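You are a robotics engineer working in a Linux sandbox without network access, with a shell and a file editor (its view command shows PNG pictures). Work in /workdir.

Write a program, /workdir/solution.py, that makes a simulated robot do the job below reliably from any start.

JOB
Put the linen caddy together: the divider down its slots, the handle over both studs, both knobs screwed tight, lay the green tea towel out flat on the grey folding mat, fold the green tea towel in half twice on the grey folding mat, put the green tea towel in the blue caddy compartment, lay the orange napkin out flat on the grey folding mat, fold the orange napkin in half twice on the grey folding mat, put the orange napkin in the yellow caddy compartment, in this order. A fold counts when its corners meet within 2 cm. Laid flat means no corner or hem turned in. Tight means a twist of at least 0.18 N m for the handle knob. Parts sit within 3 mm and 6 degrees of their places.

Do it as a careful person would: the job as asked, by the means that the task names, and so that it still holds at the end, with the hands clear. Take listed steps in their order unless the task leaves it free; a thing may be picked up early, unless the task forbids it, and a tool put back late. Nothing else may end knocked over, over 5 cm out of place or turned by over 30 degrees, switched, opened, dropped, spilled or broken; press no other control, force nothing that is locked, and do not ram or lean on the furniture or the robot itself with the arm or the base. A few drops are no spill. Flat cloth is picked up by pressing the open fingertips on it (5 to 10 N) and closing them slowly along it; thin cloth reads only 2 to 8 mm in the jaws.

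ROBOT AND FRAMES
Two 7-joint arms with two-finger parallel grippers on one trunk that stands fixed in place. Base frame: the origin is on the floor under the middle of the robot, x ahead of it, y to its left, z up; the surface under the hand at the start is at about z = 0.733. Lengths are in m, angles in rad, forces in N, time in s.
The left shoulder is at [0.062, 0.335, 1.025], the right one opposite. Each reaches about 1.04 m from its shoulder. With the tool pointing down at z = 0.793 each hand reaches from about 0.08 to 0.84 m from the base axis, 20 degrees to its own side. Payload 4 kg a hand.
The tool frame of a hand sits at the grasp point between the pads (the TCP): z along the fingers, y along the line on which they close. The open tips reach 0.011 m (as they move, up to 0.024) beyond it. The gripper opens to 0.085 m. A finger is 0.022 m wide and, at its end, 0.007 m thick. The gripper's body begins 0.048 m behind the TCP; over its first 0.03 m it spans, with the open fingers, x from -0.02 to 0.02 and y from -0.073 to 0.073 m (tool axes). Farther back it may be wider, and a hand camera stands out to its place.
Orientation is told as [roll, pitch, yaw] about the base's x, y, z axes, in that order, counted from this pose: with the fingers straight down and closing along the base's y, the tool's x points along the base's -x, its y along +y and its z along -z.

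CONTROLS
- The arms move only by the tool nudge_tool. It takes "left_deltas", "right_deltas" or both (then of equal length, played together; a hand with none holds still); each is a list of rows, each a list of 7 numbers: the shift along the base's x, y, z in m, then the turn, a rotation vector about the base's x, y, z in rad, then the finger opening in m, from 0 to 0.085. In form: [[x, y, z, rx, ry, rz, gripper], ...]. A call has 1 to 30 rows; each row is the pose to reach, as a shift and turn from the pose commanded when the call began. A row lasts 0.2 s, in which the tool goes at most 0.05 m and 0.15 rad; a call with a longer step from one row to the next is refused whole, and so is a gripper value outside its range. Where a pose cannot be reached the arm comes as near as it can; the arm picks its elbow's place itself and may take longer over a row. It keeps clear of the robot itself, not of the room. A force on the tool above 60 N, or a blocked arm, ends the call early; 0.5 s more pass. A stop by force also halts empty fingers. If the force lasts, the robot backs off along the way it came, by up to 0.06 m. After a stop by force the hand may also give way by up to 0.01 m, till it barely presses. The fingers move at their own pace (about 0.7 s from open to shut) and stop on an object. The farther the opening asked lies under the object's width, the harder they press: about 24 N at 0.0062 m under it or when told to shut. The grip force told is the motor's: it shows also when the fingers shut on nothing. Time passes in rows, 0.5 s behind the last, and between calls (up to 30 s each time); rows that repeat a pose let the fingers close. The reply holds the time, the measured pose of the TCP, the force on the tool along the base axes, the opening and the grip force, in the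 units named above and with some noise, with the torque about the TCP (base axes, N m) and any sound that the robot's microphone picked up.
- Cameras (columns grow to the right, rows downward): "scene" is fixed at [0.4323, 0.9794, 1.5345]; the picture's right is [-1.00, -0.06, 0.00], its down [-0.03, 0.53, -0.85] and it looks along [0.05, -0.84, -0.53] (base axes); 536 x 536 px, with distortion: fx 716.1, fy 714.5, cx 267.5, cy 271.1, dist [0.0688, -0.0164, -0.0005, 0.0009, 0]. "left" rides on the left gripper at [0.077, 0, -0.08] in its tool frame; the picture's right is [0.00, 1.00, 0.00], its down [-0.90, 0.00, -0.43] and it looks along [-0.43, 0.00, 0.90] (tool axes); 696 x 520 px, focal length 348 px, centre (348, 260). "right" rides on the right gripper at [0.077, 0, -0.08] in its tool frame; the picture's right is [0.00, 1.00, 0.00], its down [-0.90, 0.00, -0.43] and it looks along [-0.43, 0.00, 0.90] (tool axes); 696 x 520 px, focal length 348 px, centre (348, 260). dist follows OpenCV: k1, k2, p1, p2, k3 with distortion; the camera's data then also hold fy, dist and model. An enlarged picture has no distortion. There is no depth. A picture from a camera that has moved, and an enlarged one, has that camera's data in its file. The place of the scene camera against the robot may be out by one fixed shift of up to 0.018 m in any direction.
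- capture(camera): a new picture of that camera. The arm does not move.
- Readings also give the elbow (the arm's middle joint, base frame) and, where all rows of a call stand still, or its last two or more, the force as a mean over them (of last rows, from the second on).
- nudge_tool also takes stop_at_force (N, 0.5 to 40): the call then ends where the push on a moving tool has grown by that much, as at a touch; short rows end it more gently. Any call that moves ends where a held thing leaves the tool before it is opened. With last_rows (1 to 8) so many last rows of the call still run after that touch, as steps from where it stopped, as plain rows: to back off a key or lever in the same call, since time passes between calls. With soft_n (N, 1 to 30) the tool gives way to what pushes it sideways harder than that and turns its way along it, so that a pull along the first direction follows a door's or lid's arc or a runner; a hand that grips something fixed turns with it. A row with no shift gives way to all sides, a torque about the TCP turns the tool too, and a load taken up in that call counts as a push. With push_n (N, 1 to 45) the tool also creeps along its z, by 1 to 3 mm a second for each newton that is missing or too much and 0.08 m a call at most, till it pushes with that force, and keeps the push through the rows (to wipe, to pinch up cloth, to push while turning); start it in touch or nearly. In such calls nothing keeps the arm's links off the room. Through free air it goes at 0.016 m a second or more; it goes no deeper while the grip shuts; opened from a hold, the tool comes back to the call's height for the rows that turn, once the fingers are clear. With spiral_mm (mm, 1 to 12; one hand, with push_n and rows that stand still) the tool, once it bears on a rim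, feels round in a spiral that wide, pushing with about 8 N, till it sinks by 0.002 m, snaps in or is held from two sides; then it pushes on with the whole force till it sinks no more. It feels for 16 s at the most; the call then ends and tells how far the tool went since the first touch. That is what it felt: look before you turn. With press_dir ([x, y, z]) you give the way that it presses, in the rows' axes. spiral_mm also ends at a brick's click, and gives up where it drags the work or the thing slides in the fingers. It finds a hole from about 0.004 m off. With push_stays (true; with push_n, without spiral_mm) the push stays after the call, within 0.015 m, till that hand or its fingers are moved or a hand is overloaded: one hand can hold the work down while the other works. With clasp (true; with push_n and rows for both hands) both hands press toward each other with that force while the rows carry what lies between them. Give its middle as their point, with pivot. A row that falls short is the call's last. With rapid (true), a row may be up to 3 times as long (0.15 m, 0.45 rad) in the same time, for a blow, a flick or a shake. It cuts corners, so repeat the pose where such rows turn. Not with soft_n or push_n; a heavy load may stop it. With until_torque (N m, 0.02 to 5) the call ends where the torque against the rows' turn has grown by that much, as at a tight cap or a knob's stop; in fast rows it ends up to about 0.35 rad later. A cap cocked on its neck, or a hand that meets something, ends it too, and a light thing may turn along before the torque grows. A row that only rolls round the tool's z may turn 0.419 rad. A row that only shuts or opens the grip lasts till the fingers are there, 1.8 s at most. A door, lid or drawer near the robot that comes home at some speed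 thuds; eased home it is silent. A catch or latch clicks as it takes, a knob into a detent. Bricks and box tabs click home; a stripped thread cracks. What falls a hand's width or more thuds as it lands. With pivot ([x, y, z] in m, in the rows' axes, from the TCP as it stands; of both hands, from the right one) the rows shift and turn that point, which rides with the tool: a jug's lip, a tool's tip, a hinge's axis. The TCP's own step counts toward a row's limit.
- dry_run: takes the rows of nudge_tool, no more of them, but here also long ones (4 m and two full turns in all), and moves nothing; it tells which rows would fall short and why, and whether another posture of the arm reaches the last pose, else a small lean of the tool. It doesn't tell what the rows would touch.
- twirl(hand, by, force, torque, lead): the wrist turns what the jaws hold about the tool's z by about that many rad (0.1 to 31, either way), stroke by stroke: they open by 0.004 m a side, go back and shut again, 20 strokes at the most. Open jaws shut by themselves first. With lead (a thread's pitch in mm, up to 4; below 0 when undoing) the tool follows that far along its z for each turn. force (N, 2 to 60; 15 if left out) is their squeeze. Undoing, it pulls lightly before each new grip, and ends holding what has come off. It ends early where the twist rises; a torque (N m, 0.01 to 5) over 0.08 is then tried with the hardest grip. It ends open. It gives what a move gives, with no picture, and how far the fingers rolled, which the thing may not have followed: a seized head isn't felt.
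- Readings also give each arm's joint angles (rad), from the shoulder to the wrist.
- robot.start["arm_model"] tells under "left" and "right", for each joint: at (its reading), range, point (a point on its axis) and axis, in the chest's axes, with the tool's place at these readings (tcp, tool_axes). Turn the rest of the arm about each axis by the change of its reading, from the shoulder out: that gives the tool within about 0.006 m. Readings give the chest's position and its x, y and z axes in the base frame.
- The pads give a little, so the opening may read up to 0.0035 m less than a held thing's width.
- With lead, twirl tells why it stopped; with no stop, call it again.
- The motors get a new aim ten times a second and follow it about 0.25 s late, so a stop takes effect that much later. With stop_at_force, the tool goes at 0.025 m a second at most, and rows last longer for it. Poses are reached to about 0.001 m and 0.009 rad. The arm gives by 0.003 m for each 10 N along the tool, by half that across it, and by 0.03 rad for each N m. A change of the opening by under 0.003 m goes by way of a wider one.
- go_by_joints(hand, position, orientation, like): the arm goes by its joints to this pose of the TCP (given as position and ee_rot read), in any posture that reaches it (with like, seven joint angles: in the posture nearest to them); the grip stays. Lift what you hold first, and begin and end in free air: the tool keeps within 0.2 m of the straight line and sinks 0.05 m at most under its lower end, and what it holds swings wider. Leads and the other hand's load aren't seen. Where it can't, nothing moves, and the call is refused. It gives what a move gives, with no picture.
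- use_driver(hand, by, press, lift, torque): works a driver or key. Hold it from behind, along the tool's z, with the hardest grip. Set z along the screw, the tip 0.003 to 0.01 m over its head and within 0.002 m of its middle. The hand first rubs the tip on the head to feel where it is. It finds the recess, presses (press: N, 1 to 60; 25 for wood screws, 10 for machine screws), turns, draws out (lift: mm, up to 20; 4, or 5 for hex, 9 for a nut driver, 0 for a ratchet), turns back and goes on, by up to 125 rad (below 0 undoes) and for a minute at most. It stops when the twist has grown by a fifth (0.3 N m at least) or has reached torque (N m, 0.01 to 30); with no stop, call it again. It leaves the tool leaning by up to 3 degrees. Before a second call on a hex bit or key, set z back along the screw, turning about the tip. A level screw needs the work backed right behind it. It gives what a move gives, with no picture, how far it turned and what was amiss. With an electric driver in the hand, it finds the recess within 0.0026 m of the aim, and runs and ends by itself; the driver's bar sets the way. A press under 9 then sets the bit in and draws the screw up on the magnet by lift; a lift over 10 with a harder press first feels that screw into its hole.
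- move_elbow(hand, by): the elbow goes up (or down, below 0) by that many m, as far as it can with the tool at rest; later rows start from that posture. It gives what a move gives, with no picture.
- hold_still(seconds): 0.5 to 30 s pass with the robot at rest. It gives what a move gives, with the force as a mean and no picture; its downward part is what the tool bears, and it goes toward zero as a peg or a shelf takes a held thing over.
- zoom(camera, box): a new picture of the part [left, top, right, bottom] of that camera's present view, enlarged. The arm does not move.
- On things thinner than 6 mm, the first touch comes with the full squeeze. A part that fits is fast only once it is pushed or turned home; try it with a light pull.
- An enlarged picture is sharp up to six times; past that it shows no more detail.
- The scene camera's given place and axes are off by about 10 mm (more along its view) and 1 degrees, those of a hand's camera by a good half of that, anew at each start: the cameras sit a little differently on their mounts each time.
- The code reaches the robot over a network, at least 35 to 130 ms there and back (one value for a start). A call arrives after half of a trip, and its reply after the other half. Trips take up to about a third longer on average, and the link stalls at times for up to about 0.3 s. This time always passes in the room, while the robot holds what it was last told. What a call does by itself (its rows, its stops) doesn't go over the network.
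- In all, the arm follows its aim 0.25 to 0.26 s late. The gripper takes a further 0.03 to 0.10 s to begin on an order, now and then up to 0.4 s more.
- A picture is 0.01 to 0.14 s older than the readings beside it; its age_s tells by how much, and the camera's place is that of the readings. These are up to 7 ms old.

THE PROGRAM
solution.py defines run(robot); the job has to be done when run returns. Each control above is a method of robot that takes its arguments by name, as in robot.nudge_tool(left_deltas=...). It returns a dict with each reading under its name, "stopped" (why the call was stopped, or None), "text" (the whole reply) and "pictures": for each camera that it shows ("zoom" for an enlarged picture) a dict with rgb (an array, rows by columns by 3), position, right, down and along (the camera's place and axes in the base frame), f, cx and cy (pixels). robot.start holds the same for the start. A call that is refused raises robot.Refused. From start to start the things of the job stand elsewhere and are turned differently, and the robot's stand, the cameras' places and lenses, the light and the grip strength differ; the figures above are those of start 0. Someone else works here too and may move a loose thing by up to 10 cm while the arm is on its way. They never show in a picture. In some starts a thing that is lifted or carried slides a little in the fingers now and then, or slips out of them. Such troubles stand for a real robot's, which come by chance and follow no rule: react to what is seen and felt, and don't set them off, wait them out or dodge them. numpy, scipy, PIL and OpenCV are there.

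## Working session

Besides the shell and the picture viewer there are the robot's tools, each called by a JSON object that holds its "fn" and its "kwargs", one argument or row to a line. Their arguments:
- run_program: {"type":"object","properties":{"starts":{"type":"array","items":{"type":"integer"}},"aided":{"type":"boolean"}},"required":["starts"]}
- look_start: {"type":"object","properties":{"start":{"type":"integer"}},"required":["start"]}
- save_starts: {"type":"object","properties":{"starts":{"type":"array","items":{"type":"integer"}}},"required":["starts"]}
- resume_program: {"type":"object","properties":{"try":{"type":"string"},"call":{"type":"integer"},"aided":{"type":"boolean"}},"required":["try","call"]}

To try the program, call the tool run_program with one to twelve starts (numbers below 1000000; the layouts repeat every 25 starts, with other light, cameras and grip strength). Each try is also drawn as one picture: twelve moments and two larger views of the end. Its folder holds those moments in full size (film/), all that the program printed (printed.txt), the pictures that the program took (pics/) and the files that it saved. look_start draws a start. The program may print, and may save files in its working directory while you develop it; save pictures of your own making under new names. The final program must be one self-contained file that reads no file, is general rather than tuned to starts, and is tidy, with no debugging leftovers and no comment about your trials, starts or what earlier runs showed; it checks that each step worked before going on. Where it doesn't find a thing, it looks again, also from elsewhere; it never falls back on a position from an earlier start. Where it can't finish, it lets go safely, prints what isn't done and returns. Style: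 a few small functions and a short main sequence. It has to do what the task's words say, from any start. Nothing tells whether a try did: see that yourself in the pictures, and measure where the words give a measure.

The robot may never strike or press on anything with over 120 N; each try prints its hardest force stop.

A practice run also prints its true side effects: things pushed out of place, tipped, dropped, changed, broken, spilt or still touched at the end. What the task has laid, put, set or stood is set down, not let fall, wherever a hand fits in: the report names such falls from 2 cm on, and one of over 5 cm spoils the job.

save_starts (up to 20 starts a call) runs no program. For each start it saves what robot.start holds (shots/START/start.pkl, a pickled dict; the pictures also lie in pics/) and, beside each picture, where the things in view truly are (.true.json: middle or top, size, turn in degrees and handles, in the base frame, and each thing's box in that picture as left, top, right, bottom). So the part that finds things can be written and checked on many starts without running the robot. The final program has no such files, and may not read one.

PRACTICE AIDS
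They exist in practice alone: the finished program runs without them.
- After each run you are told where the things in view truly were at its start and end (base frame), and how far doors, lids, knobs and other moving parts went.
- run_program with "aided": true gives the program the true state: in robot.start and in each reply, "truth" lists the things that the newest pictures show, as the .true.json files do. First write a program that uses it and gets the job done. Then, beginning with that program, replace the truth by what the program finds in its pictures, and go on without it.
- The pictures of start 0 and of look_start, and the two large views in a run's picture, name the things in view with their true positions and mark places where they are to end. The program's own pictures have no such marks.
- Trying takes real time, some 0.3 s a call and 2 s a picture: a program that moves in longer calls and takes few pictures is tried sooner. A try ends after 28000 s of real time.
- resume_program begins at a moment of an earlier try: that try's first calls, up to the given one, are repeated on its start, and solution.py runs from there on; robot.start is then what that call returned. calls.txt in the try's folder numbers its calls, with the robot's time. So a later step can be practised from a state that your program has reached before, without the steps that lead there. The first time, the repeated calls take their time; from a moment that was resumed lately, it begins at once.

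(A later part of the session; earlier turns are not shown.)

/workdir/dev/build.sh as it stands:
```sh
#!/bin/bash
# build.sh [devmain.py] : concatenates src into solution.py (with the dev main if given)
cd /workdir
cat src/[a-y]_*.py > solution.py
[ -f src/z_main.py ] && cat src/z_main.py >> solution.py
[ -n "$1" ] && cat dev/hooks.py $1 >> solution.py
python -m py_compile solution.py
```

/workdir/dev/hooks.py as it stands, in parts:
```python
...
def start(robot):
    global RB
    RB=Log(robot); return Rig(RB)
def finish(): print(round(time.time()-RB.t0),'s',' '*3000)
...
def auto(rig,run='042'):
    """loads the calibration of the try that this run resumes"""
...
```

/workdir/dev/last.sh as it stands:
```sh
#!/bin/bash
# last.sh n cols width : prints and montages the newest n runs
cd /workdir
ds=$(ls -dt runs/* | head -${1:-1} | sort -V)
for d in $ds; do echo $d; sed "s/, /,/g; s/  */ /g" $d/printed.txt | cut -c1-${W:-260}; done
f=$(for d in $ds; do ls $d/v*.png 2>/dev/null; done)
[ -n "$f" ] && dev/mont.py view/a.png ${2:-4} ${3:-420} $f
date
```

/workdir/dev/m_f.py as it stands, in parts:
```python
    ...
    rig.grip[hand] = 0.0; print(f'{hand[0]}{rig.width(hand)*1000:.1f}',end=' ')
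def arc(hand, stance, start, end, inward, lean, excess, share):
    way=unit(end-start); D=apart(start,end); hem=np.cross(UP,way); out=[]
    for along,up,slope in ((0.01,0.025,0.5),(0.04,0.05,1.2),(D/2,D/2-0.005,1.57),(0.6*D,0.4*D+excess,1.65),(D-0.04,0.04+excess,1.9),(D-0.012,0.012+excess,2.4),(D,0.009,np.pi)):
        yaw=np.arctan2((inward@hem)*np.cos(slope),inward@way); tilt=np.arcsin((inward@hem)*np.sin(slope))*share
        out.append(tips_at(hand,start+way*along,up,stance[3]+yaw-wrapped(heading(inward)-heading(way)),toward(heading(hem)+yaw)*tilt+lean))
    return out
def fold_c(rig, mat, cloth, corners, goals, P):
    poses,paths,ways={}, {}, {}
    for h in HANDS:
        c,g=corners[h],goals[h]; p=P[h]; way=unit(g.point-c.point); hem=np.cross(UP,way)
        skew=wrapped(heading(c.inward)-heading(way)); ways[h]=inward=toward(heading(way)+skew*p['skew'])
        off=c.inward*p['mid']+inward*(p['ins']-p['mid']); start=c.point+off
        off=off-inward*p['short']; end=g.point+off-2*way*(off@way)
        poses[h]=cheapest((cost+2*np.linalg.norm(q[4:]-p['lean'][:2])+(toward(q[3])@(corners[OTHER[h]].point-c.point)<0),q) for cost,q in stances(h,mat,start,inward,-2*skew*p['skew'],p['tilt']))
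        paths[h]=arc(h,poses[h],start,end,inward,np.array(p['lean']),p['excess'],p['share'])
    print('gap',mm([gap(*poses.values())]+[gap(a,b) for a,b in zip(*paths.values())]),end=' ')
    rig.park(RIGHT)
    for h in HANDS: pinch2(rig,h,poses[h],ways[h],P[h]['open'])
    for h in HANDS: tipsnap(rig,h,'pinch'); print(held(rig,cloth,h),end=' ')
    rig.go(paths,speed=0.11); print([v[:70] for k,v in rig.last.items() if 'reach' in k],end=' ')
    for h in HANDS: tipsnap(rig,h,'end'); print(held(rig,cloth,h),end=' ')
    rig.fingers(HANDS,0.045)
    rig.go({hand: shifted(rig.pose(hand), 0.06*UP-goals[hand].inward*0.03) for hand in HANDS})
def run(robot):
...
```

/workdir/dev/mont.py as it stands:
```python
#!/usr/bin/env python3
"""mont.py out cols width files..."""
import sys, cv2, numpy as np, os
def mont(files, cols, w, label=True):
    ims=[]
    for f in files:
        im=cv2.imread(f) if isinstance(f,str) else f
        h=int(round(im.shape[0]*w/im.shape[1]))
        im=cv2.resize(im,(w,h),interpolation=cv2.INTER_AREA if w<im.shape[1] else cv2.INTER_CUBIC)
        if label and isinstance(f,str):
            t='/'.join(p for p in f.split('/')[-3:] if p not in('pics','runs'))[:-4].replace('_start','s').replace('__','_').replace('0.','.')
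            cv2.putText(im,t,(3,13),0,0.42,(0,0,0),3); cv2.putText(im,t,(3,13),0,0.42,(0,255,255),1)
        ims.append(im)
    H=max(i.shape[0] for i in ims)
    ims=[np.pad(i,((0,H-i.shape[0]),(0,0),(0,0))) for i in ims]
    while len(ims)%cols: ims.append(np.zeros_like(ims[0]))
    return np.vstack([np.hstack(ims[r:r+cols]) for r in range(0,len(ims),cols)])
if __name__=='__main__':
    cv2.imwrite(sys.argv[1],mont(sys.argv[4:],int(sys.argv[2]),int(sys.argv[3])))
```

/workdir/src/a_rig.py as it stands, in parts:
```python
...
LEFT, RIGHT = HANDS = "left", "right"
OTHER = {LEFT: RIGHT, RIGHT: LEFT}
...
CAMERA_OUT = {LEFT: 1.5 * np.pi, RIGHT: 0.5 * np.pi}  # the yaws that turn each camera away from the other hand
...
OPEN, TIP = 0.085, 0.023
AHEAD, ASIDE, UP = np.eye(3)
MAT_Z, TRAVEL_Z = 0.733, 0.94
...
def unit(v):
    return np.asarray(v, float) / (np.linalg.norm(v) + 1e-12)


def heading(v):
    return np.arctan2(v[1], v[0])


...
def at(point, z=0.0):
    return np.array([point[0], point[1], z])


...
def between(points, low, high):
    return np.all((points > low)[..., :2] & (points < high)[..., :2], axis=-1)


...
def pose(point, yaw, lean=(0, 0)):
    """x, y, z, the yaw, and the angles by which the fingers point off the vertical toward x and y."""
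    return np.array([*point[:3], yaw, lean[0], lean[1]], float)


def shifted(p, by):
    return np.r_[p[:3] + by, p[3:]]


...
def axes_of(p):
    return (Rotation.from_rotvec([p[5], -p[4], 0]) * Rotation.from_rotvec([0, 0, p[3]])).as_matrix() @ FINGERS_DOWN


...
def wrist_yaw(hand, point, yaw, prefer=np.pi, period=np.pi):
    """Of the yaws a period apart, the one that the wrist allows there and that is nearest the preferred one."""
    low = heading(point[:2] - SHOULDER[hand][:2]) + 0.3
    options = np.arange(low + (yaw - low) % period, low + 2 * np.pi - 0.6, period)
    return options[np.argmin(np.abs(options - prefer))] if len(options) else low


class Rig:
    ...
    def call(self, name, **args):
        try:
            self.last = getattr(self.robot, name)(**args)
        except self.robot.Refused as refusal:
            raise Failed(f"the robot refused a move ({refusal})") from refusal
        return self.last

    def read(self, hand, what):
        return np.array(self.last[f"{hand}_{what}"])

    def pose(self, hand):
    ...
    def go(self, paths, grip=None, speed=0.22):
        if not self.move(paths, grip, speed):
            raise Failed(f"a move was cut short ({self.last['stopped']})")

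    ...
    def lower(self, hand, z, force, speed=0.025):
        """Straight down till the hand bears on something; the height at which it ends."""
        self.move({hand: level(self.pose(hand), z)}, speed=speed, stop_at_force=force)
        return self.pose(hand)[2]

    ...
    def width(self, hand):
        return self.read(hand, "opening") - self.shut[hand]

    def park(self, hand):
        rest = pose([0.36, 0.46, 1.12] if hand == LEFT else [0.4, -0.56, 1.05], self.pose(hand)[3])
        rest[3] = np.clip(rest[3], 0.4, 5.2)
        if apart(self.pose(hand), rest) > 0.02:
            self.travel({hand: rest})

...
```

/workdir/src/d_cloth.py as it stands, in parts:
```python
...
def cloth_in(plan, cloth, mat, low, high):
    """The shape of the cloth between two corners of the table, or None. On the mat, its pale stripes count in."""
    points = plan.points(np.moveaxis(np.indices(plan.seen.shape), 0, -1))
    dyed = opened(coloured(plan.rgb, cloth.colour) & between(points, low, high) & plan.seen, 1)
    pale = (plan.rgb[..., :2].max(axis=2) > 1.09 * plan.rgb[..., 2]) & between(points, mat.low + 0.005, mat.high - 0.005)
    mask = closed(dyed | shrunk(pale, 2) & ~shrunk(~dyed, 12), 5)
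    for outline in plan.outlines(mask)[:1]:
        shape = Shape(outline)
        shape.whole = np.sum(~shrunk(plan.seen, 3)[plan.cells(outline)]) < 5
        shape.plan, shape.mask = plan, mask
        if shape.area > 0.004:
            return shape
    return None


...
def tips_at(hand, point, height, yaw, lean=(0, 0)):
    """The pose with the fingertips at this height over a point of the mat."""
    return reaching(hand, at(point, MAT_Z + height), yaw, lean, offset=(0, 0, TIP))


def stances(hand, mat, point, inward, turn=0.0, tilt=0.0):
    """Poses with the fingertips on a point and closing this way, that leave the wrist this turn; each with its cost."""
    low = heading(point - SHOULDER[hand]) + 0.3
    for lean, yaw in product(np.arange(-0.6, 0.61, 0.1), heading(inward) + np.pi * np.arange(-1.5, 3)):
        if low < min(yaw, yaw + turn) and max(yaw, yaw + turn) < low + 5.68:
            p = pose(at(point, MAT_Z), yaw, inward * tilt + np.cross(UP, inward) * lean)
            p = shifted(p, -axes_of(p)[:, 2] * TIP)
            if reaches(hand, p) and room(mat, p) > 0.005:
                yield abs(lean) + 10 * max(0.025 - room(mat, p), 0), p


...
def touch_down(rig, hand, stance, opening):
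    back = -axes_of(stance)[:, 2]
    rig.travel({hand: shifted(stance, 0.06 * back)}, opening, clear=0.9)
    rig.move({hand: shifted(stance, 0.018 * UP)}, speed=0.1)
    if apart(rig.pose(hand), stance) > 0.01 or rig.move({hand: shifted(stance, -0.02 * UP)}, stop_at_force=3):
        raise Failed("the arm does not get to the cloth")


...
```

View /workdir/view/a.png

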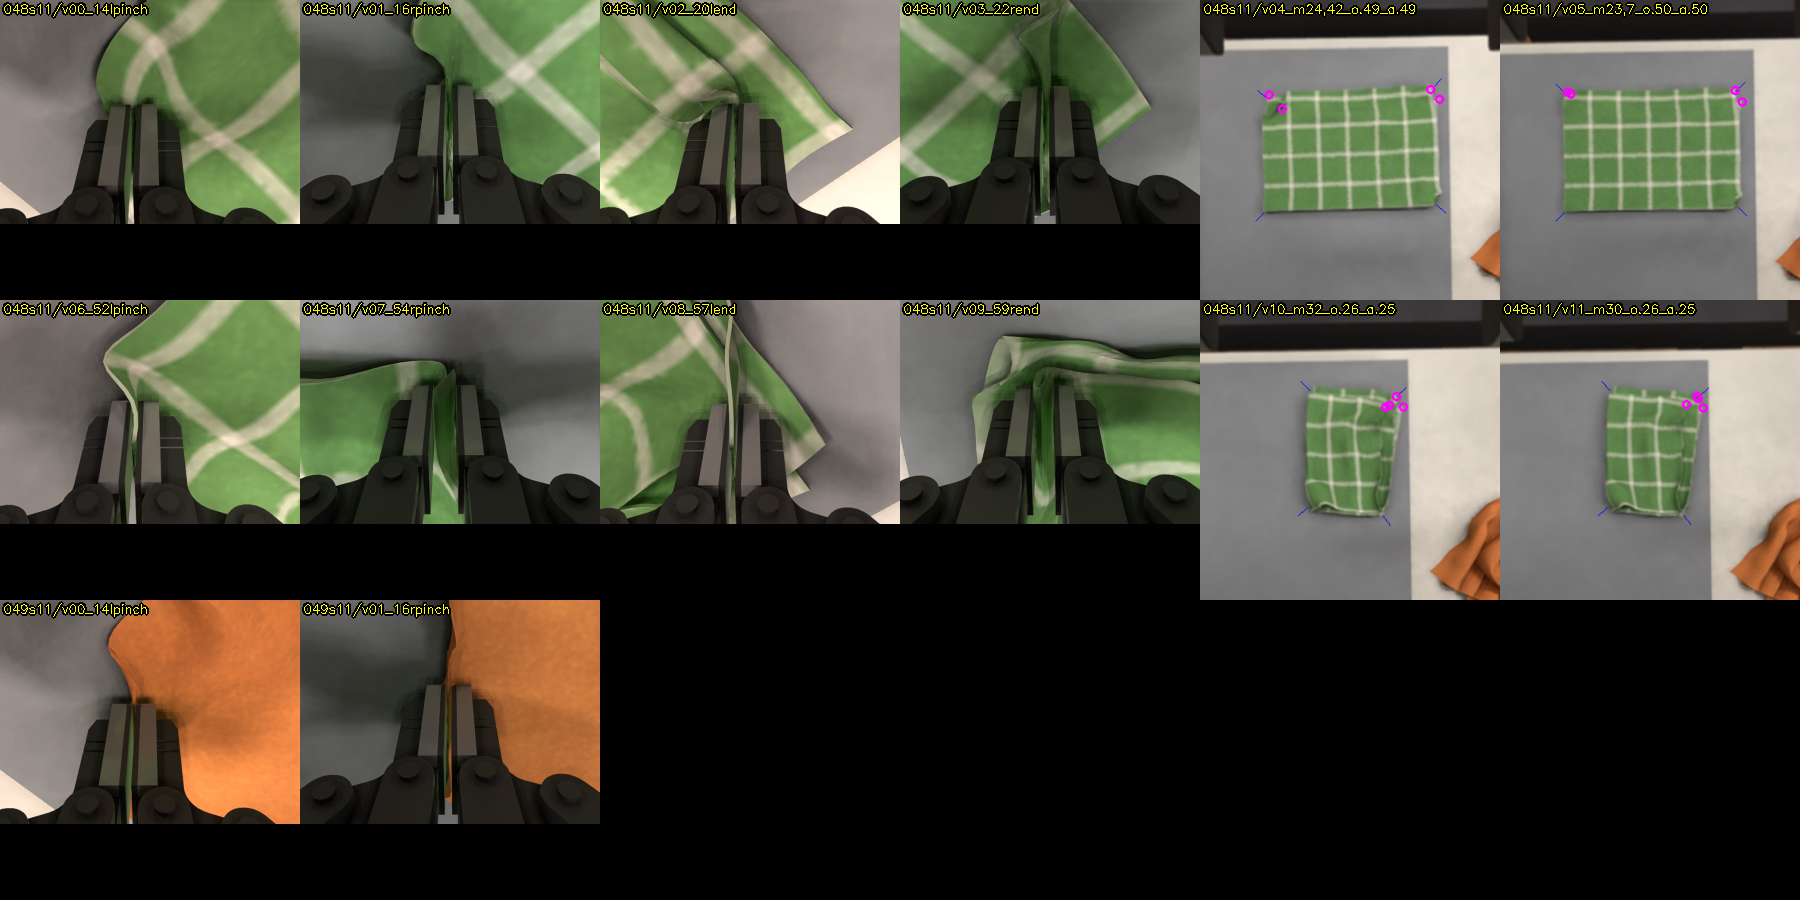

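```bash
cd /workdir && python - <<'EOF'
s=open('src/d_cloth.py').read()
s=s.replace('''    pale = (plan.rgb[..., :2].max(axis=2) > 1.09 * plan.rgb[..., 2]) & between(points, mat.low + 0.005, mat.high - 0.005)
''','''    pale = plan.rgb[..., :2].max(axis=2) > np.minimum(1.09 * plan.rgb[..., 2], 175)
    pale &= between(points, mat.low + 0.005, mat.high - 0.005)
''')
s=s.replace('''            p = shifted(p, -axes_of(p)[:, 2] * TIP)
            if reaches''','''            p = shifted(p, -axes_of(p)[:, 2] * TIP + np.cross(UP, inward) * np.clip(lean, -0.1, 0.1) * 0.08)
            if reaches''')
open('src/d_cloth.py','w').write(s)
s=open('dev/m_f.py').read()
s=s.replace("def arc(hand, stance, start, end, inward, lean, excess, share):","def arc(hand, stance, start, end, inward, lean, excess, share, slack):")
s=s.replace("tips_at(hand,start+way*along,up,","tips_at(hand,start+way*along+hem*np.sign(inward@hem)*slack*np.sin(slope),up,").replace("p['excess'],p['share'])","p['excess'],p['share'],p['slack'])")
s=s[:s.index('P1=dict')]+'''P1=dict(skew=1,mid=0,ins=0.049,open=0.039,tilt=0,short=0.003,lean=[0,0,0],excess=0.017,share=1,slack=0.006)
P2={LEFT:dict(skew=1,mid=0,ins=0.04,open=0.048,tilt=0.03,short=0.008,lean=[0,-0.4,0],excess=0.032,share=0.4,slack=0.012),
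    RIGHT:dict(skew=1,mid=0,ins=0.04,open=0.048,tilt=0.03,short=0.004,lean=[0,0,0],excess=0.032,share=0.2,slack=0.012)}
'''
open('dev/m_f.py','w').write(s)
EOF
dev/build.sh dev/m_f.py
```

```text
(no output)
```

{"fn": "resume_program", "kwargs": {
  "try": "042_start11",
  "call": 329,
  "aided": true
}}

```text
start 11: the program ran to its end; ended at 856 s after 71 calls; force stops 0; side effects: none; picture: runs/050_start11/film.png
truly, at the start (base frame, m): caddy divider middle [0.327, -0.205, 0.761], turned 87.0 degrees; caddy handle middle [0.584, -0.222, 0.741], turned 6.0 degrees; handle knob middle [0.362, -0.456, 0.744], turned 138.0 degrees; handle knob middle [0.505, -0.376, 0.744], turned 36.0 degrees; green tea towel middle [0.294, 0.027, 0.747], its own corners [[0.287, 0.116, 0.731], [0.251, 0.057, 0.733], [0.389, -0.057, 0.734], [0.313, 0.005, 0.781]], 26% lying open; grey folding mat top [0.5, -0.285, 0.733], turned -90.0 degrees; blue caddy compartment top [0.378, -0.645, 0.736], turned -90.0 degrees; orange napkin middle [0.58, 0.085, 0.746], its own corners [[0.623, 0.095, 0.732], [0.668, 0.046, 0.734], [0.582, -0.029, 0.731], [0.518, 0.2, 0.732]], 31% lying open; yellow caddy compartment top [0.621, -0.645, 0.736], turned -90.0 degrees; linen caddy middle [0.49, -0.645, 0.805], turned -90.0 degrees; fountain tower middle [0.44, 0.278, 0.797], turned -90.0 degrees; fountain auger middle [0.535, 0.297, 0.819], turned -90.0 degrees; small tier middle [0.325, 0.293, 0.743], turned -90.0 degrees
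truly, at the end (base frame, m): caddy divider middle [0.51, -0.646, 0.764], turned 90.0 degrees; caddy handle middle [0.51, -0.645, 0.858], turned 90.0 degrees; handle knob middle [0.509, -0.762, 0.883], turned 138.0 degrees; handle knob middle [0.51, -0.528, 0.883], turned 39.0 degrees; green tea towel middle [0.362, -0.645, 0.747], its own corners [[0.302, -0.75, 0.737], [0.275, -0.541, 0.75], [0.256, -0.544, 0.77], [0.268, -0.744, 0.749]], 33% lying open; grey folding mat top [0.5, -0.285, 0.733], turned -90.0 degrees; blue caddy compartment top [0.378, -0.645, 0.736], turned -90.0 degrees; orange napkin middle [0.424, -0.165, 0.737], its own corners [[0.362, -0.09, 0.736], [0.356, -0.085, 0.734], [0.39, -0.184, 0.736], [0.365, -0.09, 0.738]], 25% lying open; yellow caddy compartment top [0.621, -0.645, 0.736], turned -90.0 degrees; fountain base middle [0.44, 0.533, 0.772], turned -90.0 degrees; fountain tower middle [0.44, 0.278, 0.797], turned -90.0 degrees; fountain crown middle [0.3, 0.398, 0.742], turned -90.0 degrees; tier spacer middle [0.29, 0.492, 0.738], turned -90.0 degrees; medium tier middle [0.425, 0.383, 0.743], turned -90.0 degrees; fountain auger middle [0.535, 0.297, 0.819], turned -90.0 degrees; tier spacer middle [0.29, 0.572, 0.738], turned -90.0 degrees
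```

{"fn": "resume_program", "kwargs": {
  "try": "042_start11",
  "call": 205,
  "aided": true
}}

```text
start 11: the program ran to its end; ended at 480 s after 17 calls; force stops 0; side effects: green towel is still touched; picture: runs/051_start11/film.png
truly, at the start (base frame, m): caddy divider middle [0.327, -0.205, 0.761], turned 87.0 degrees; caddy handle middle [0.584, -0.222, 0.741], turned 6.0 degrees; handle knob middle [0.362, -0.456, 0.744], turned 138.0 degrees; handle knob middle [0.505, -0.376, 0.744], turned 36.0 degrees; green tea towel middle [0.294, 0.027, 0.747], its own corners [[0.287, 0.116, 0.731], [0.251, 0.057, 0.733], [0.389, -0.057, 0.734], [0.313, 0.005, 0.781]], 26% lying open; grey folding mat top [0.5, -0.285, 0.733], turned -90.0 degrees; blue caddy compartment top [0.378, -0.645, 0.736], turned -90.0 degrees; orange napkin middle [0.58, 0.085, 0.746], its own corners [[0.623, 0.095, 0.732], [0.668, 0.046, 0.734], [0.582, -0.029, 0.731], [0.518, 0.2, 0.732]], 31% lying open; yellow caddy compartment top [0.621, -0.645, 0.736], turned -90.0 degrees; linen caddy middle [0.49, -0.645, 0.805], turned -90.0 degrees; fountain tower middle [0.44, 0.278, 0.797], turned -90.0 degrees; fountain auger middle [0.535, 0.297, 0.819], turned -90.0 degrees; small tier middle [0.325, 0.293, 0.743], turned -90.0 degrees
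truly, at the end (base frame, m): caddy divider middle [0.51, -0.646, 0.764], turned 90.0 degrees; caddy handle middle [0.51, -0.645, 0.858], turned 90.0 degrees; handle knob middle [0.51, -0.762, 0.883], turned 138.0 degrees; handle knob middle [0.51, -0.528, 0.883], turned 36.0 degrees; green tea towel middle [0.514, -0.229, 0.737], its own corners [[0.722, -0.098, 0.734], [0.663, -0.335, 0.764], [0.309, -0.369, 0.734], [0.319, -0.079, 0.735]], 90% lying open; grey folding mat top [0.5, -0.285, 0.733], turned -90.0 degrees; blue caddy compartment top [0.378, -0.644, 0.736], turned -90.0 degrees; orange napkin middle [0.58, 0.084, 0.745], its own corners [[0.625, 0.094, 0.731], [0.668, 0.046, 0.732], [0.583, -0.028, 0.731], [0.517, 0.2, 0.732]], 31% lying open; yellow caddy compartment top [0.621, -0.645, 0.736], turned -90.0 degrees; linen caddy middle [0.49, -0.644, 0.805], turned -90.0 degrees; fountain auger middle [0.535, 0.297, 0.819], turned -90.0 degrees; fountain tower middle [0.44, 0.278, 0.797], turned -90.0 degrees
```

```bash
cd /workdir && W=600 dev/last.sh 2 6 300
```

```text
runs/050_start11
042_start11
seen [[1,5],[3,4],[-3,1],[4,-11]]
gap [75,147,212,230,227,217,185,72] l2.1 r2.3 [-2,-6,3] [2,-11,2] [] [-3,-11,2] [1,-11,3] 
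|4@26 o50_m19,57 top-bot [8,-16,5] [35,44,12] botmove [-13,-10,0] [4,-1,0] sides [300,155,317,151]
|5@40 o50_m16,52 top-bot [5,-14,5] [35,36,15] botmove [-12,-17,0] [-13,-18,0] sides [311,154,320,150]
gap [-14,0,3,-1,-2,-7,-11,-12] l2.3 r2.3 [9,10,2] [-56,-67,2] [] [9,9,6] [-10,107,5] 
|10@63 o25 Tl,Tr,Br [[7,-6,7],[12,-17,3],[35,-98,1]] botmove [-14,8,0] sides [160,163,155,163]
|11@71 o25 Tl,Tr,Br [[6,-5,2],[9,-5,4],[34,-99,2]] botmove [-13,9,0] sides [161,161,155,164]
128 s 
runs/051_start11
042_start11
seen [[4,8],[-2,5],[-2,1],[-1,0]]
gap [67,124,189,206,203,193,161,48] l0.4 r2.5 [-12,-7,2] [0,-13,2] Traceback (most recent call last):
 File "solution.py",line 1083,in run
 fold_c(rig,mat,cloth,{LEFT: far_l,RIGHT: far_r},{LEFT: near_l,RIGHT: near_r},{h:P1 for h in HANDS})
 ~~~~~~^^^^^^^^^^^^^^^^^^^^^^^^^^^^^^^^^^^^^^^^^^^^^^^^^^^^^^^^^^^^^^^^^^^^^^^^^^^^^^^^^^^^^^^^^^^^^^^^
 File "solution.py",line 1072,in fold_c
 rig.go(paths,speed=0.11); print([v[:70] for k,v in rig.last.items() if 'reach' in k],end=' ')
 ~~~~~~^^^^^^^^^^^^^^^^^^
 File "solution.py",line 176,in go
 raise Failed(f"a move was cut short ({self.last['stopped']})")
<run_path>.Failed: a move was cut short (stopped in row 9 (left hand): the held thing left the tool; the commanded pose is now the measured one)
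28 s 
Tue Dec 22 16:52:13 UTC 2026
```

View /workdir/view/a.png

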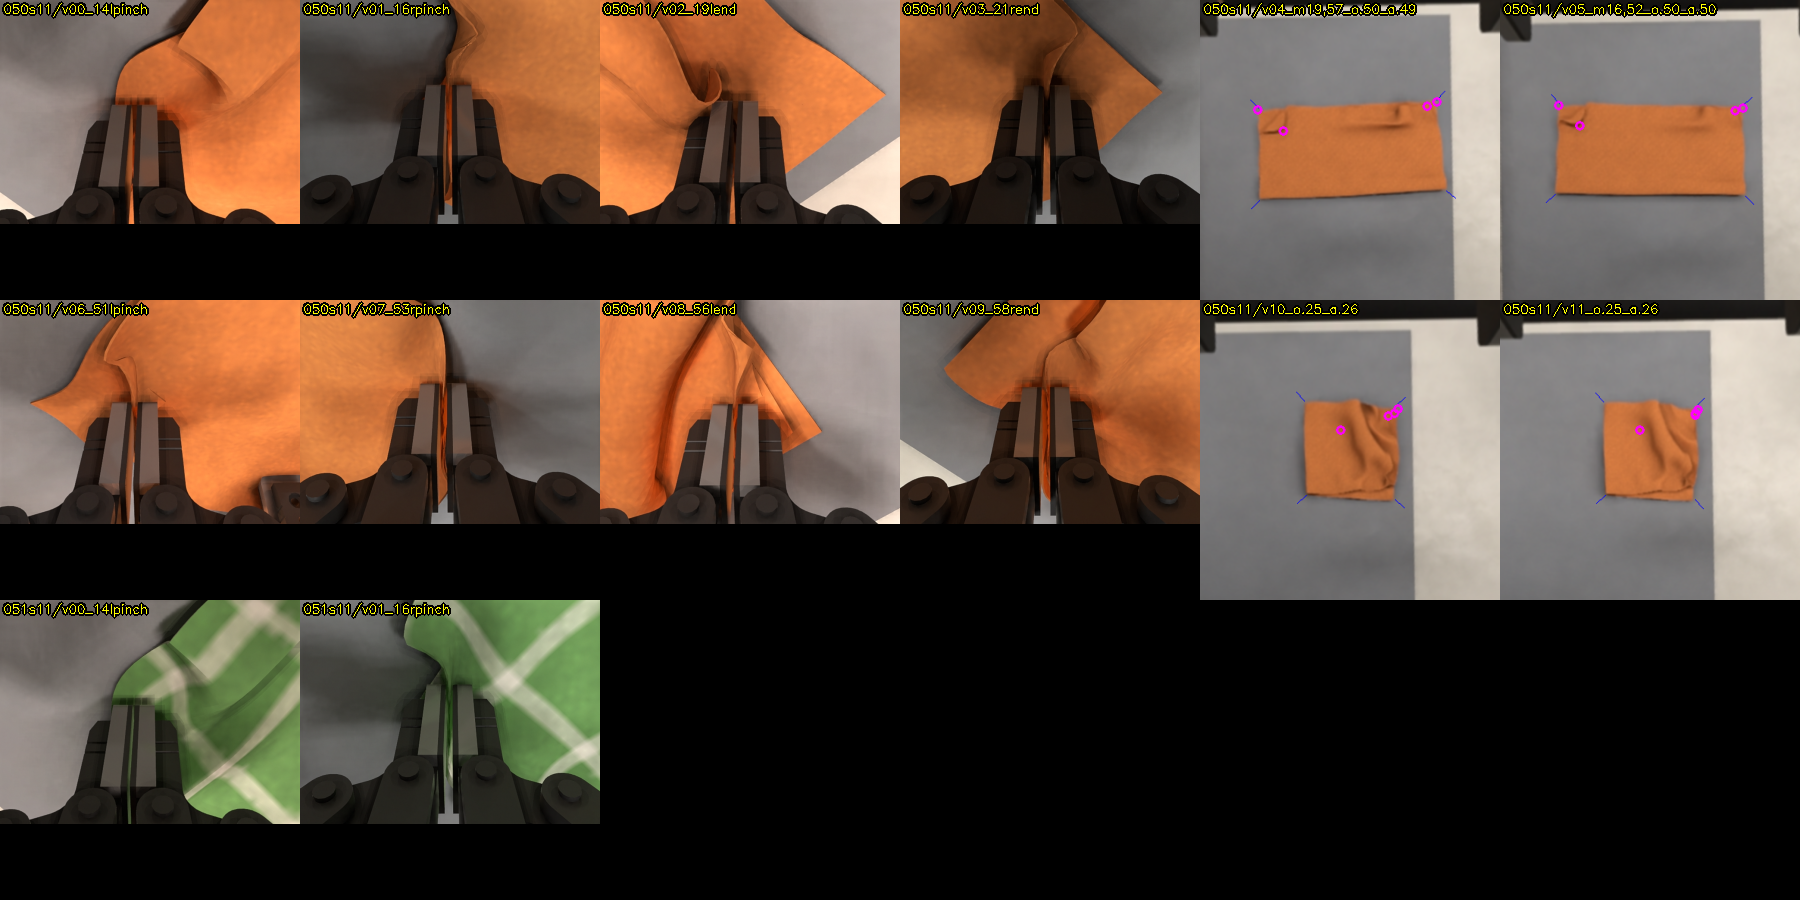

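```bash
cd /workdir && cat > dev/m_r.py <<'EOF'
def run(robot):
    rig=start(robot)
    try:
        mat=auto(rig)
        for hand,pt,inward,lean in ((LEFT,[0.66,-0.13],[-1,-1,0],0.2),(LEFT,[0.40,-0.16],[-1,-1,0],0.0),(RIGHT,[0.66,-0.3],[-1,1,0],0),(RIGHT,[0.66,-0.3],[-1,1,0],-0.2)):
            rig.park(OTHER[hand]); inward=unit(inward)
            for tilt in (-0.02,0,0.02):
                p=pose(at(pt,MAT_Z),wrist_yaw(hand,at(pt),heading(inward)+np.pi/2,CAMERA_OUT[hand]),inward*tilt+np.cross(UP,inward)*lean); p=shifted(p,-axes_of(p)[:,2]*TIP)
                if tilt<0: touch_down(rig,hand,p,0.04)
                else: rig.go({hand:shifted(p,0.008*UP)}); rig.lower(hand,MAT_Z,3)
                out=[]
                for push in (4,9):
                    rig.call('nudge_tool',push_n=push,**{hand+'_deltas':[[0.0]*6+[0.04]]*6})
                    F,M=rig.read(hand,'mean force'),rig.read(hand,'moment'); r=np.cross(F,M)/(F@F); q=rig.pose(hand)
                    out.append(f'F{F.round(1)} in {r@inward*1000:.0f} side {r@np.cross(UP,inward)*1000:.0f} tilt {q[4:]@inward[:2]:.3f} z {q[2]:.4f} w {rig.width(hand)*1000:.1f}')
                print(hand,lean,tilt,*out)
    except Exception: traceback.print_exc(file=sys.stdout,limit=-1)
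    finish()
EOF
dev/build.sh dev/m_r.py
```

```text
(no output)
```

{"fn": "resume_program", "kwargs": {
  "try": "042_start11",
  "call": 205,
  "aided": true
}}

```text
start 11: the program ran to its end; ended at 546 s after 54 calls; force stops 0; side effects: green towel is still touched; picture: runs/052_start11/film.png
truly, at the start (base frame, m): caddy divider middle [0.327, -0.205, 0.761], turned 87.0 degrees; caddy handle middle [0.584, -0.222, 0.741], turned 6.0 degrees; handle knob middle [0.362, -0.456, 0.744], turned 138.0 degrees; handle knob middle [0.505, -0.376, 0.744], turned 36.0 degrees; green tea towel middle [0.294, 0.027, 0.747], its own corners [[0.287, 0.116, 0.731], [0.251, 0.057, 0.733], [0.389, -0.057, 0.734], [0.313, 0.005, 0.781]], 26% lying open; grey folding mat top [0.5, -0.285, 0.733], turned -90.0 degrees; blue caddy compartment top [0.378, -0.645, 0.736], turned -90.0 degrees; orange napkin middle [0.58, 0.085, 0.746], its own corners [[0.623, 0.095, 0.732], [0.668, 0.046, 0.734], [0.582, -0.029, 0.731], [0.518, 0.2, 0.732]], 31% lying open; yellow caddy compartment top [0.621, -0.645, 0.736], turned -90.0 degrees; linen caddy middle [0.49, -0.645, 0.805], turned -90.0 degrees; fountain tower middle [0.44, 0.278, 0.797], turned -90.0 degrees; fountain auger middle [0.535, 0.297, 0.819], turned -90.0 degrees; small tier middle [0.325, 0.293, 0.743], turned -90.0 degrees
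truly, at the end (base frame, m): caddy divider middle [0.51, -0.646, 0.764], turned 90.0 degrees; caddy handle middle [0.51, -0.645, 0.858], turned 90.0 degrees; handle knob middle [0.51, -0.762, 0.883], turned 138.0 degrees; handle knob middle [0.51, -0.528, 0.883], turned 36.0 degrees; green tea towel middle [0.513, -0.226, 0.735], its own corners [[0.718, -0.081, 0.736], [0.713, -0.363, 0.745], [0.305, -0.368, 0.734], [0.312, -0.078, 0.735]], 98% lying open; grey folding mat top [0.5, -0.285, 0.733], turned -90.0 degrees; blue caddy compartment top [0.378, -0.644, 0.736], turned -90.0 degrees; orange napkin middle [0.58, 0.084, 0.745], its own corners [[0.625, 0.094, 0.731], [0.668, 0.046, 0.732], [0.583, -0.028, 0.731], [0.517, 0.2, 0.732]], 31% lying open; yellow caddy compartment top [0.621, -0.645, 0.736], turned -90.0 degrees; fountain base middle [0.44, 0.533, 0.772], turned -90.0 degrees; fountain tower middle [0.44, 0.278, 0.797], turned -90.0 degrees; linen caddy middle [0.49, -0.644, 0.805], turned -90.0 degrees; fountain crown middle [0.3, 0.398, 0.742], turned -90.0 degrees; tier spacer middle [0.29, 0.492, 0.738], turned -90.0 degrees; medium tier middle [0.425, 0.383, 0.743], turned -90.0 degrees; tier spacer middle [0.29, 0.572, 0.738], turned -90.0 degrees
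```

```bash
cd /workdir && W=600 dev/last.sh 1 6 300
```

```text
runs/052_start11
042_start11
left 0.2 -0.02 F[-0.5 0.2 3.1] in 28 side -14 tilt -0.016 z 0.7586 w 39.9 F[-1. 0.5 7.1] in 24 side -13 tilt -0.013 z 0.7581 w 40.1
left 0.2 0 F[-0.7 0.2 3.1] in 36 side -8 tilt -0.008 z 0.7582 w 39.7 F[-1.3 0.6 7. ] in 26 side -9 tilt -0.004 z 0.7578 w 40.2
left 0.2 0.02 F[-0.4 0.4 3.2] in -9 side -4 tilt 0.014 z 0.7577 w 39.9 F[-1.2 0.9 7.4] in -4 side -6 tilt 0.014 z 0.7578 w 39.9
left 0.0 -0.02 F[-0. 0.3 3.8] in 28 side -13 tilt -0.021 z 0.7572 w 39.6 F[-0.9 0.6 8. ] in 25 side -9 tilt -0.016 z 0.7565 w 40.3
left 0.0 0 F[0. 0.3 3.4] in 23 side -6 tilt -0.007 z 0.7570 w 39.6 F[-1. 1. 7.9] in 15 side -4 tilt -0.005 z 0.7568 w 40.0
left 0.0 0.02 F[-0.4 0.6 3.3] in -23 side 2 tilt 0.014 z 0.7573 w 39.6 F[-1.4 1.7 8.2] in -25 side -1 tilt 0.011 z 0.7570 w 39.6
right 0 -0.02 F[-0.8 0.1 3.5] in 28 side 18 tilt -0.016 z 0.7570 w 40.6 F[-0.9 0.1 8.1] in 31 side 7 tilt -0.016 z 0.7568 w 40.8
right 0 0 F[ 0.1 -0.5 3.6] in 14 side -5 tilt -0.005 z 0.7570 w 40.9 F[-1.5 -0.9 8.4] in 22 side 3 tilt -0.004 z 0.7566 w 41.0
right 0 0.02 F[-0.3 0.1 3.2] in -23 side -3 tilt 0.016 z 0.7570 w 40.6 F[-0.8 -0.8 7.9] in -16 side 4 tilt 0.010 z 0.7565 w 41.3
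right -0.2 -0.02 F[-0.6 -0.4 3.4] in 13 side 4 tilt -0.022 z 0.7580 w 40.5 F[-1.4 -0.5 7.8] in 17 side 8 tilt -0.020 z 0.7577 w 40.9
right -0.2 0 F[-0.4 -0.1 3. ] in -14 side 14 tilt -0.009 z 0.7579 w 40.2 F[-1.1 -0.6 7.6] in -3 side 8 tilt -0.009 z 0.7576 w 41.3
right -0.2 0.02 F[ 0. -0.5 3.1] in -36 side 17 tilt 0.023 z 0.7586 w 40.1 F[-0.3 -0.6 7.4] in -2 side 11 tilt 0.023 z 0.7578 w 40.0
77 s 
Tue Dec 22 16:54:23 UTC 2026
```

```bash
cd /workdir
python - <<'EOF'
s=open('dev/m_f.py').read()
s=s.replace("off=off-inward*p['short']; end=g.point+off-2*way*(off@way)","end=g.point+g.inward*p['depth']")
s=s.replace("paths[h]=arc(h,poses[h],start,end,","paths[h]=arc(h,poses[h],c.point+c.inward*p['depth'],end,")
s=s.replace("((0.01,0.025,0.5),(0.04,0.05,1.2),(D/2,D/2-0.005,1.57)","((0.04,0.04,1.2),(D/2,D/2-0.005,1.57)")
s=s.replace("push=8","push=6").replace("0.06*UP-goals[hand].inward*0.03","0.06*UP")
s=s[:s.index('P1=dict')]+'''P1=dict(skew=1,mid=0,ins=0.028,open=0.040,tilt=0.05,depth=0.012,lean=[0,0,0],excess=0.019,share=0,slack=0.008)
P2={LEFT:dict(skew=1,mid=0,ins=0.034,open=0.046,tilt=0.06,depth=0.016,lean=[0.2,-0.45,0],excess=0.026,share=0,slack=0.006),
    RIGHT:dict(skew=1,mid=0,ins=0.03,open=0.042,tilt=0.06,depth=0.016,lean=[0,0,0],excess=0.026,share=0,slack=0.006)}
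'''
open('dev/m_f.py','w').write(s)
EOF
dev/build.sh dev/m_f.py
```

```text
(no output)
```

{"fn": "resume_program", "kwargs": {
  "try": "042_start11",
  "call": 329,
  "aided": true
}}

```text
start 11: the program ran to its end; ended at 855 s after 71 calls; force stops 0; side effects: none; picture: runs/053_start11/film.png
truly, at the start (base frame, m): caddy divider middle [0.327, -0.205, 0.761], turned 87.0 degrees; caddy handle middle [0.584, -0.222, 0.741], turned 6.0 degrees; handle knob middle [0.362, -0.456, 0.744], turned 138.0 degrees; handle knob middle [0.505, -0.376, 0.744], turned 36.0 degrees; green tea towel middle [0.294, 0.027, 0.747], its own corners [[0.287, 0.116, 0.731], [0.251, 0.057, 0.733], [0.389, -0.057, 0.734], [0.313, 0.005, 0.781]], 26% lying open; grey folding mat top [0.5, -0.285, 0.733], turned -90.0 degrees; blue caddy compartment top [0.378, -0.645, 0.736], turned -90.0 degrees; orange napkin middle [0.58, 0.085, 0.746], its own corners [[0.623, 0.095, 0.732], [0.668, 0.046, 0.734], [0.582, -0.029, 0.731], [0.518, 0.2, 0.732]], 31% lying open; yellow caddy compartment top [0.621, -0.645, 0.736], turned -90.0 degrees; linen caddy middle [0.49, -0.645, 0.805], turned -90.0 degrees; fountain tower middle [0.44, 0.278, 0.797], turned -90.0 degrees; fountain auger middle [0.535, 0.297, 0.819], turned -90.0 degrees; small tier middle [0.325, 0.293, 0.743], turned -90.0 degrees
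truly, at the end (base frame, m): caddy divider middle [0.51, -0.646, 0.764], turned 90.0 degrees; caddy handle middle [0.51, -0.645, 0.858], turned 90.0 degrees; handle knob middle [0.51, -0.762, 0.883], turned 138.0 degrees; handle knob middle [0.51, -0.528, 0.883], turned 36.0 degrees; green tea towel middle [0.363, -0.644, 0.747], its own corners [[0.303, -0.749, 0.737], [0.275, -0.54, 0.75], [0.256, -0.543, 0.771], [0.269, -0.743, 0.751]], 32% lying open; grey folding mat top [0.5, -0.285, 0.733], turned -90.0 degrees; blue caddy compartment top [0.378, -0.644, 0.736], turned -90.0 degrees; orange napkin middle [0.424, -0.15, 0.739], its own corners [[0.373, -0.059, 0.734], [0.381, -0.065, 0.734], [0.372, -0.185, 0.756], [0.366, -0.053, 0.74]], 28% lying open; yellow caddy compartment top [0.621, -0.645, 0.736], turned -90.0 degrees; fountain base middle [0.44, 0.533, 0.772], turned -90.0 degrees; fountain tower middle [0.44, 0.278, 0.797], turned -90.0 degrees; fountain crown middle [0.3, 0.398, 0.742], turned -90.0 degrees; tier spacer middle [0.29, 0.492, 0.738], turned -90.0 degrees; medium tier middle [0.425, 0.383, 0.743], turned -90.0 degrees; fountain auger middle [0.535, 0.297, 0.819], turned -90.0 degrees; tier spacer middle [0.29, 0.572, 0.738], turned -90.0 degrees
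```

{"fn": "resume_program", "kwargs": {
  "try": "042_start11",
  "call": 205,
  "aided": true
}}

```text
start 11: the program ran to its end; ended at 568 s after 71 calls; force stops 0; side effects: none; picture: runs/054_start11/film.png
truly, at the start (base frame, m): caddy divider middle [0.327, -0.205, 0.761], turned 87.0 degrees; caddy handle middle [0.584, -0.222, 0.741], turned 6.0 degrees; handle knob middle [0.362, -0.456, 0.744], turned 138.0 degrees; handle knob middle [0.505, -0.376, 0.744], turned 36.0 degrees; green tea towel middle [0.294, 0.027, 0.747], its own corners [[0.287, 0.116, 0.731], [0.251, 0.057, 0.733], [0.389, -0.057, 0.734], [0.313, 0.005, 0.781]], 26% lying open; grey folding mat top [0.5, -0.285, 0.733], turned -90.0 degrees; blue caddy compartment top [0.378, -0.645, 0.736], turned -90.0 degrees; orange napkin middle [0.58, 0.085, 0.746], its own corners [[0.623, 0.095, 0.732], [0.668, 0.046, 0.734], [0.582, -0.029, 0.731], [0.518, 0.2, 0.732]], 31% lying open; yellow caddy compartment top [0.621, -0.645, 0.736], turned -90.0 degrees; linen caddy middle [0.49, -0.645, 0.805], turned -90.0 degrees; fountain tower middle [0.44, 0.278, 0.797], turned -90.0 degrees; fountain auger middle [0.535, 0.297, 0.819], turned -90.0 degrees; small tier middle [0.325, 0.293, 0.743], turned -90.0 degrees
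truly, at the end (base frame, m): caddy divider middle [0.51, -0.646, 0.764], turned 90.0 degrees; caddy handle middle [0.51, -0.645, 0.858], turned 90.0 degrees; handle knob middle [0.51, -0.762, 0.883], turned 138.0 degrees; handle knob middle [0.51, -0.528, 0.883], turned 36.0 degrees; green tea towel middle [0.423, -0.147, 0.74], its own corners [[0.309, -0.084, 0.734], [0.327, -0.06, 0.742], [0.43, -0.264, 0.739], [0.33, -0.078, 0.735]], 29% lying open; grey folding mat top [0.5, -0.285, 0.733], turned -90.0 degrees; blue caddy compartment top [0.378, -0.644, 0.736], turned -90.0 degrees; orange napkin middle [0.58, 0.084, 0.745], its own corners [[0.625, 0.094, 0.731], [0.668, 0.046, 0.732], [0.583, -0.028, 0.731], [0.517, 0.2, 0.732]], 31% lying open; yellow caddy compartment top [0.621, -0.645, 0.736], turned -90.0 degrees; fountain base middle [0.44, 0.533, 0.772], turned -90.0 degrees; fountain tower middle [0.44, 0.278, 0.797], turned -90.0 degrees; fountain crown middle [0.3, 0.398, 0.742], turned -90.0 degrees; tier spacer middle [0.29, 0.492, 0.738], turned -90.0 degrees; medium tier middle [0.425, 0.383, 0.743], turned -90.0 degrees; fountain auger middle [0.535, 0.297, 0.819], turned -90.0 degrees; tier spacer middle [0.29, 0.572, 0.738], turned -90.0 degrees
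```

{"fn": "resume_program", "kwargs": {
  "try": "042_start13",
  "call": 230,
  "aided": true
}}

```text
start 13: the program ran to its end; ended at 622 s after 72 calls; force stops 0; side effects: none; picture: runs/055_start13/film.png
truly, at the start (base frame, m): caddy divider middle [0.807, -0.251, 0.761], turned 108.0 degrees; caddy handle middle [0.673, -0.198, 0.741], turned -82.0 degrees; handle knob middle [0.495, -0.312, 0.744], turned 7.0 degrees; handle knob middle [0.539, -0.108, 0.744], turned -45.0 degrees; green tea towel middle [0.46, 0.109, 0.749], its own corners [[0.414, 0.198, 0.731], [0.39, 0.12, 0.735], [0.566, 0.042, 0.734], [0.525, 0.144, 0.746]], 26% lying open; grey folding mat top [0.6, -0.185, 0.733], turned -90.0 degrees; blue caddy compartment top [0.479, -0.545, 0.736], turned -90.0 degrees; orange napkin middle [0.727, 0.17, 0.747], its own corners [[0.776, 0.181, 0.731], [0.76, 0.088, 0.766], [0.756, 0.096, 0.74], [0.664, 0.256, 0.731]], 25% lying open; yellow caddy compartment top [0.722, -0.545, 0.736], turned -90.0 degrees; fountain tower middle [0.54, 0.378, 0.797], turned -90.0 degrees; fountain auger middle [0.635, 0.398, 0.819], turned -90.0 degrees; linen caddy middle [0.59, -0.545, 0.805], turned -90.0 degrees; small tier middle [0.425, 0.393, 0.743], turned -90.0 degrees; peg stand middle [0.635, 0.398, 0.741], turned -90.0 degrees
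truly, at the end (base frame, m): caddy divider middle [0.608, -0.544, 0.764], turned 90.0 degrees; caddy handle middle [0.609, -0.545, 0.858], turned -90.0 degrees; handle knob middle [0.609, -0.662, 0.883], turned 8.0 degrees; handle knob middle [0.608, -0.428, 0.883], turned -45.0 degrees; green tea towel middle [0.456, -0.006, 0.738], its own corners [[0.362, 0.06, 0.731], [0.505, -0.095, 0.734], [0.331, 0.065, 0.731], [0.346, 0.068, 0.732]], 30% lying open; grey folding mat top [0.6, -0.185, 0.733], turned -90.0 degrees; blue caddy compartment top [0.477, -0.546, 0.736], turned -90.0 degrees; orange napkin middle [0.718, 0.158, 0.743], its own corners [[0.775, 0.179, 0.731], [0.764, 0.063, 0.733], [0.736, 0.074, 0.733], [0.665, 0.257, 0.731]], 30% lying open; yellow caddy compartment top [0.72, -0.545, 0.736], turned -90.0 degrees; fountain tower middle [0.54, 0.378, 0.797], turned -90.0 degrees; fountain crown middle [0.4, 0.498, 0.742], turned -90.0 degrees; small tier middle [0.425, 0.393, 0.743], turned -90.0 degrees; tier spacer middle [0.39, 0.593, 0.738], turned -90.0 degrees; medium tier middle [0.525, 0.483, 0.743], turned -90.0 degrees; fountain auger middle [0.635, 0.398, 0.819], turned -90.0 degrees; tier spacer middle [0.39, 0.673, 0.738], turned -90.0 degrees
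```

```bash
cd /workdir && W=600 dev/last.sh 3 12 160
```

```text
runs/053_start11
042_start11
seen [[1,5],[2,4],[-3,0],[3,-10]]
gap [129,94,99,97,93,102,119] l1.4 r1.7 [-5,0,-7] [8,0,-12] [] [-6,0,-10] [7,0,-11] 
|4@26 o51_m12,10 top-bot [-2,-5,11] [5,-7,6] botmove [-2,-7,0] [-12,-1,0] sides [313,157,311,149]
|5@40 o51_m9,9 top-bot [-6,-4,5] [5,-7,3] botmove [-1,-6,0] [-13,-1,0] sides [314,157,311,149]
gap [5,10,1,0,3,18,31] l1.9 r1.6 [8,-1,-4] [-78,-82,1] [] [8,0,-4] [-96,62,7] 
|10@63 o26 Tl,Tr,Br [[-8,6,0],[-13,3,14],[-9,-120,22]] botmove [1,18,0] sides [162,154,151,181]
|11@71 o28 Tl,Tr,Br [[-8,6,0],[-15,12,6],[-9,-120,22]] botmove [1,18,0] sides [179,155,146,181]
119 s 
runs/054_start11
042_start11
seen [[4,8],[-2,5],[-2,1],[-1,0]]
gap [107,79,76,74,69,77,95] l1.6 r2.0 [-9,0,-2] [0,-1,-18] [] [-9,0,-2] [-5,16,3] 
|4@26 o49_m18,15 top-bot [-16,-6,6] [14,-5,0] botmove [10,-4,0] [-6,-1,1] sides [288,188,294,206]
|5@40 o49_m19,3 top-bot [-18,-6,4] [1,-3,1] botmove [10,-4,0] [-7,-3,0] sides [287,191,296,204]
gap [37,45,41,42,49,64,77] l2.3 r2.6 [11,-1,-1] [-103,-111,7] [] [10,0,-2] [-127,107,9] 
|10@63 o27 Tl,Tr,Br [[-20,-7,-1],[2,6,11],[100,-187,4]] botmove [10,5,0] sides [187,200,137,210]
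|11@71 o29 Tl,Tr,Br [[-21,-6,-1],[-3,18,7],[100,-186,4]] botmove [10,5,0] sides [207,206,138,209]
128 s 
runs/055_start13
042_start13
seen [[0,-4],[-6,1],[-3,3],[-9,-11]]
gap [141,101,94,92,90,100,117] l2.2 r2.0 [4,0,-10] [-9,-1,1] [] [4,0,-10] [-11,-1,1] 
|4@26 o51_m15,36 top-bot [0,-8,13] [-33,10,11] botmove [-18,5,0] [29,7,0] sides [289,222,285,188]
|5@40 o53_m12,33 top-bot [-8,-4,8] [-31,8,9] botmove [-24,9,0] [24,6,0] sides [293,218,286,199]
gap [62,55,42,40,41,54,64] l1.5 r2.3 [-12,-12,8] [-133,-103,7] [] [12,0,-17] [57,133,5] 
|10@64 o30 Tl,Tr,Br [[-16,6,6],[-29,3,6],[144,-153,3]] botmove [-3,17,-3] sides [160,213,160,224]
|11@72 o30 Tl,Tr,Br [[-16,8,1],[-31,5,0],[143,-155,3]] botmove [-2,18,-3] sides [163,212,159,226]
119 s 
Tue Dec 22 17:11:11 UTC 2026
```

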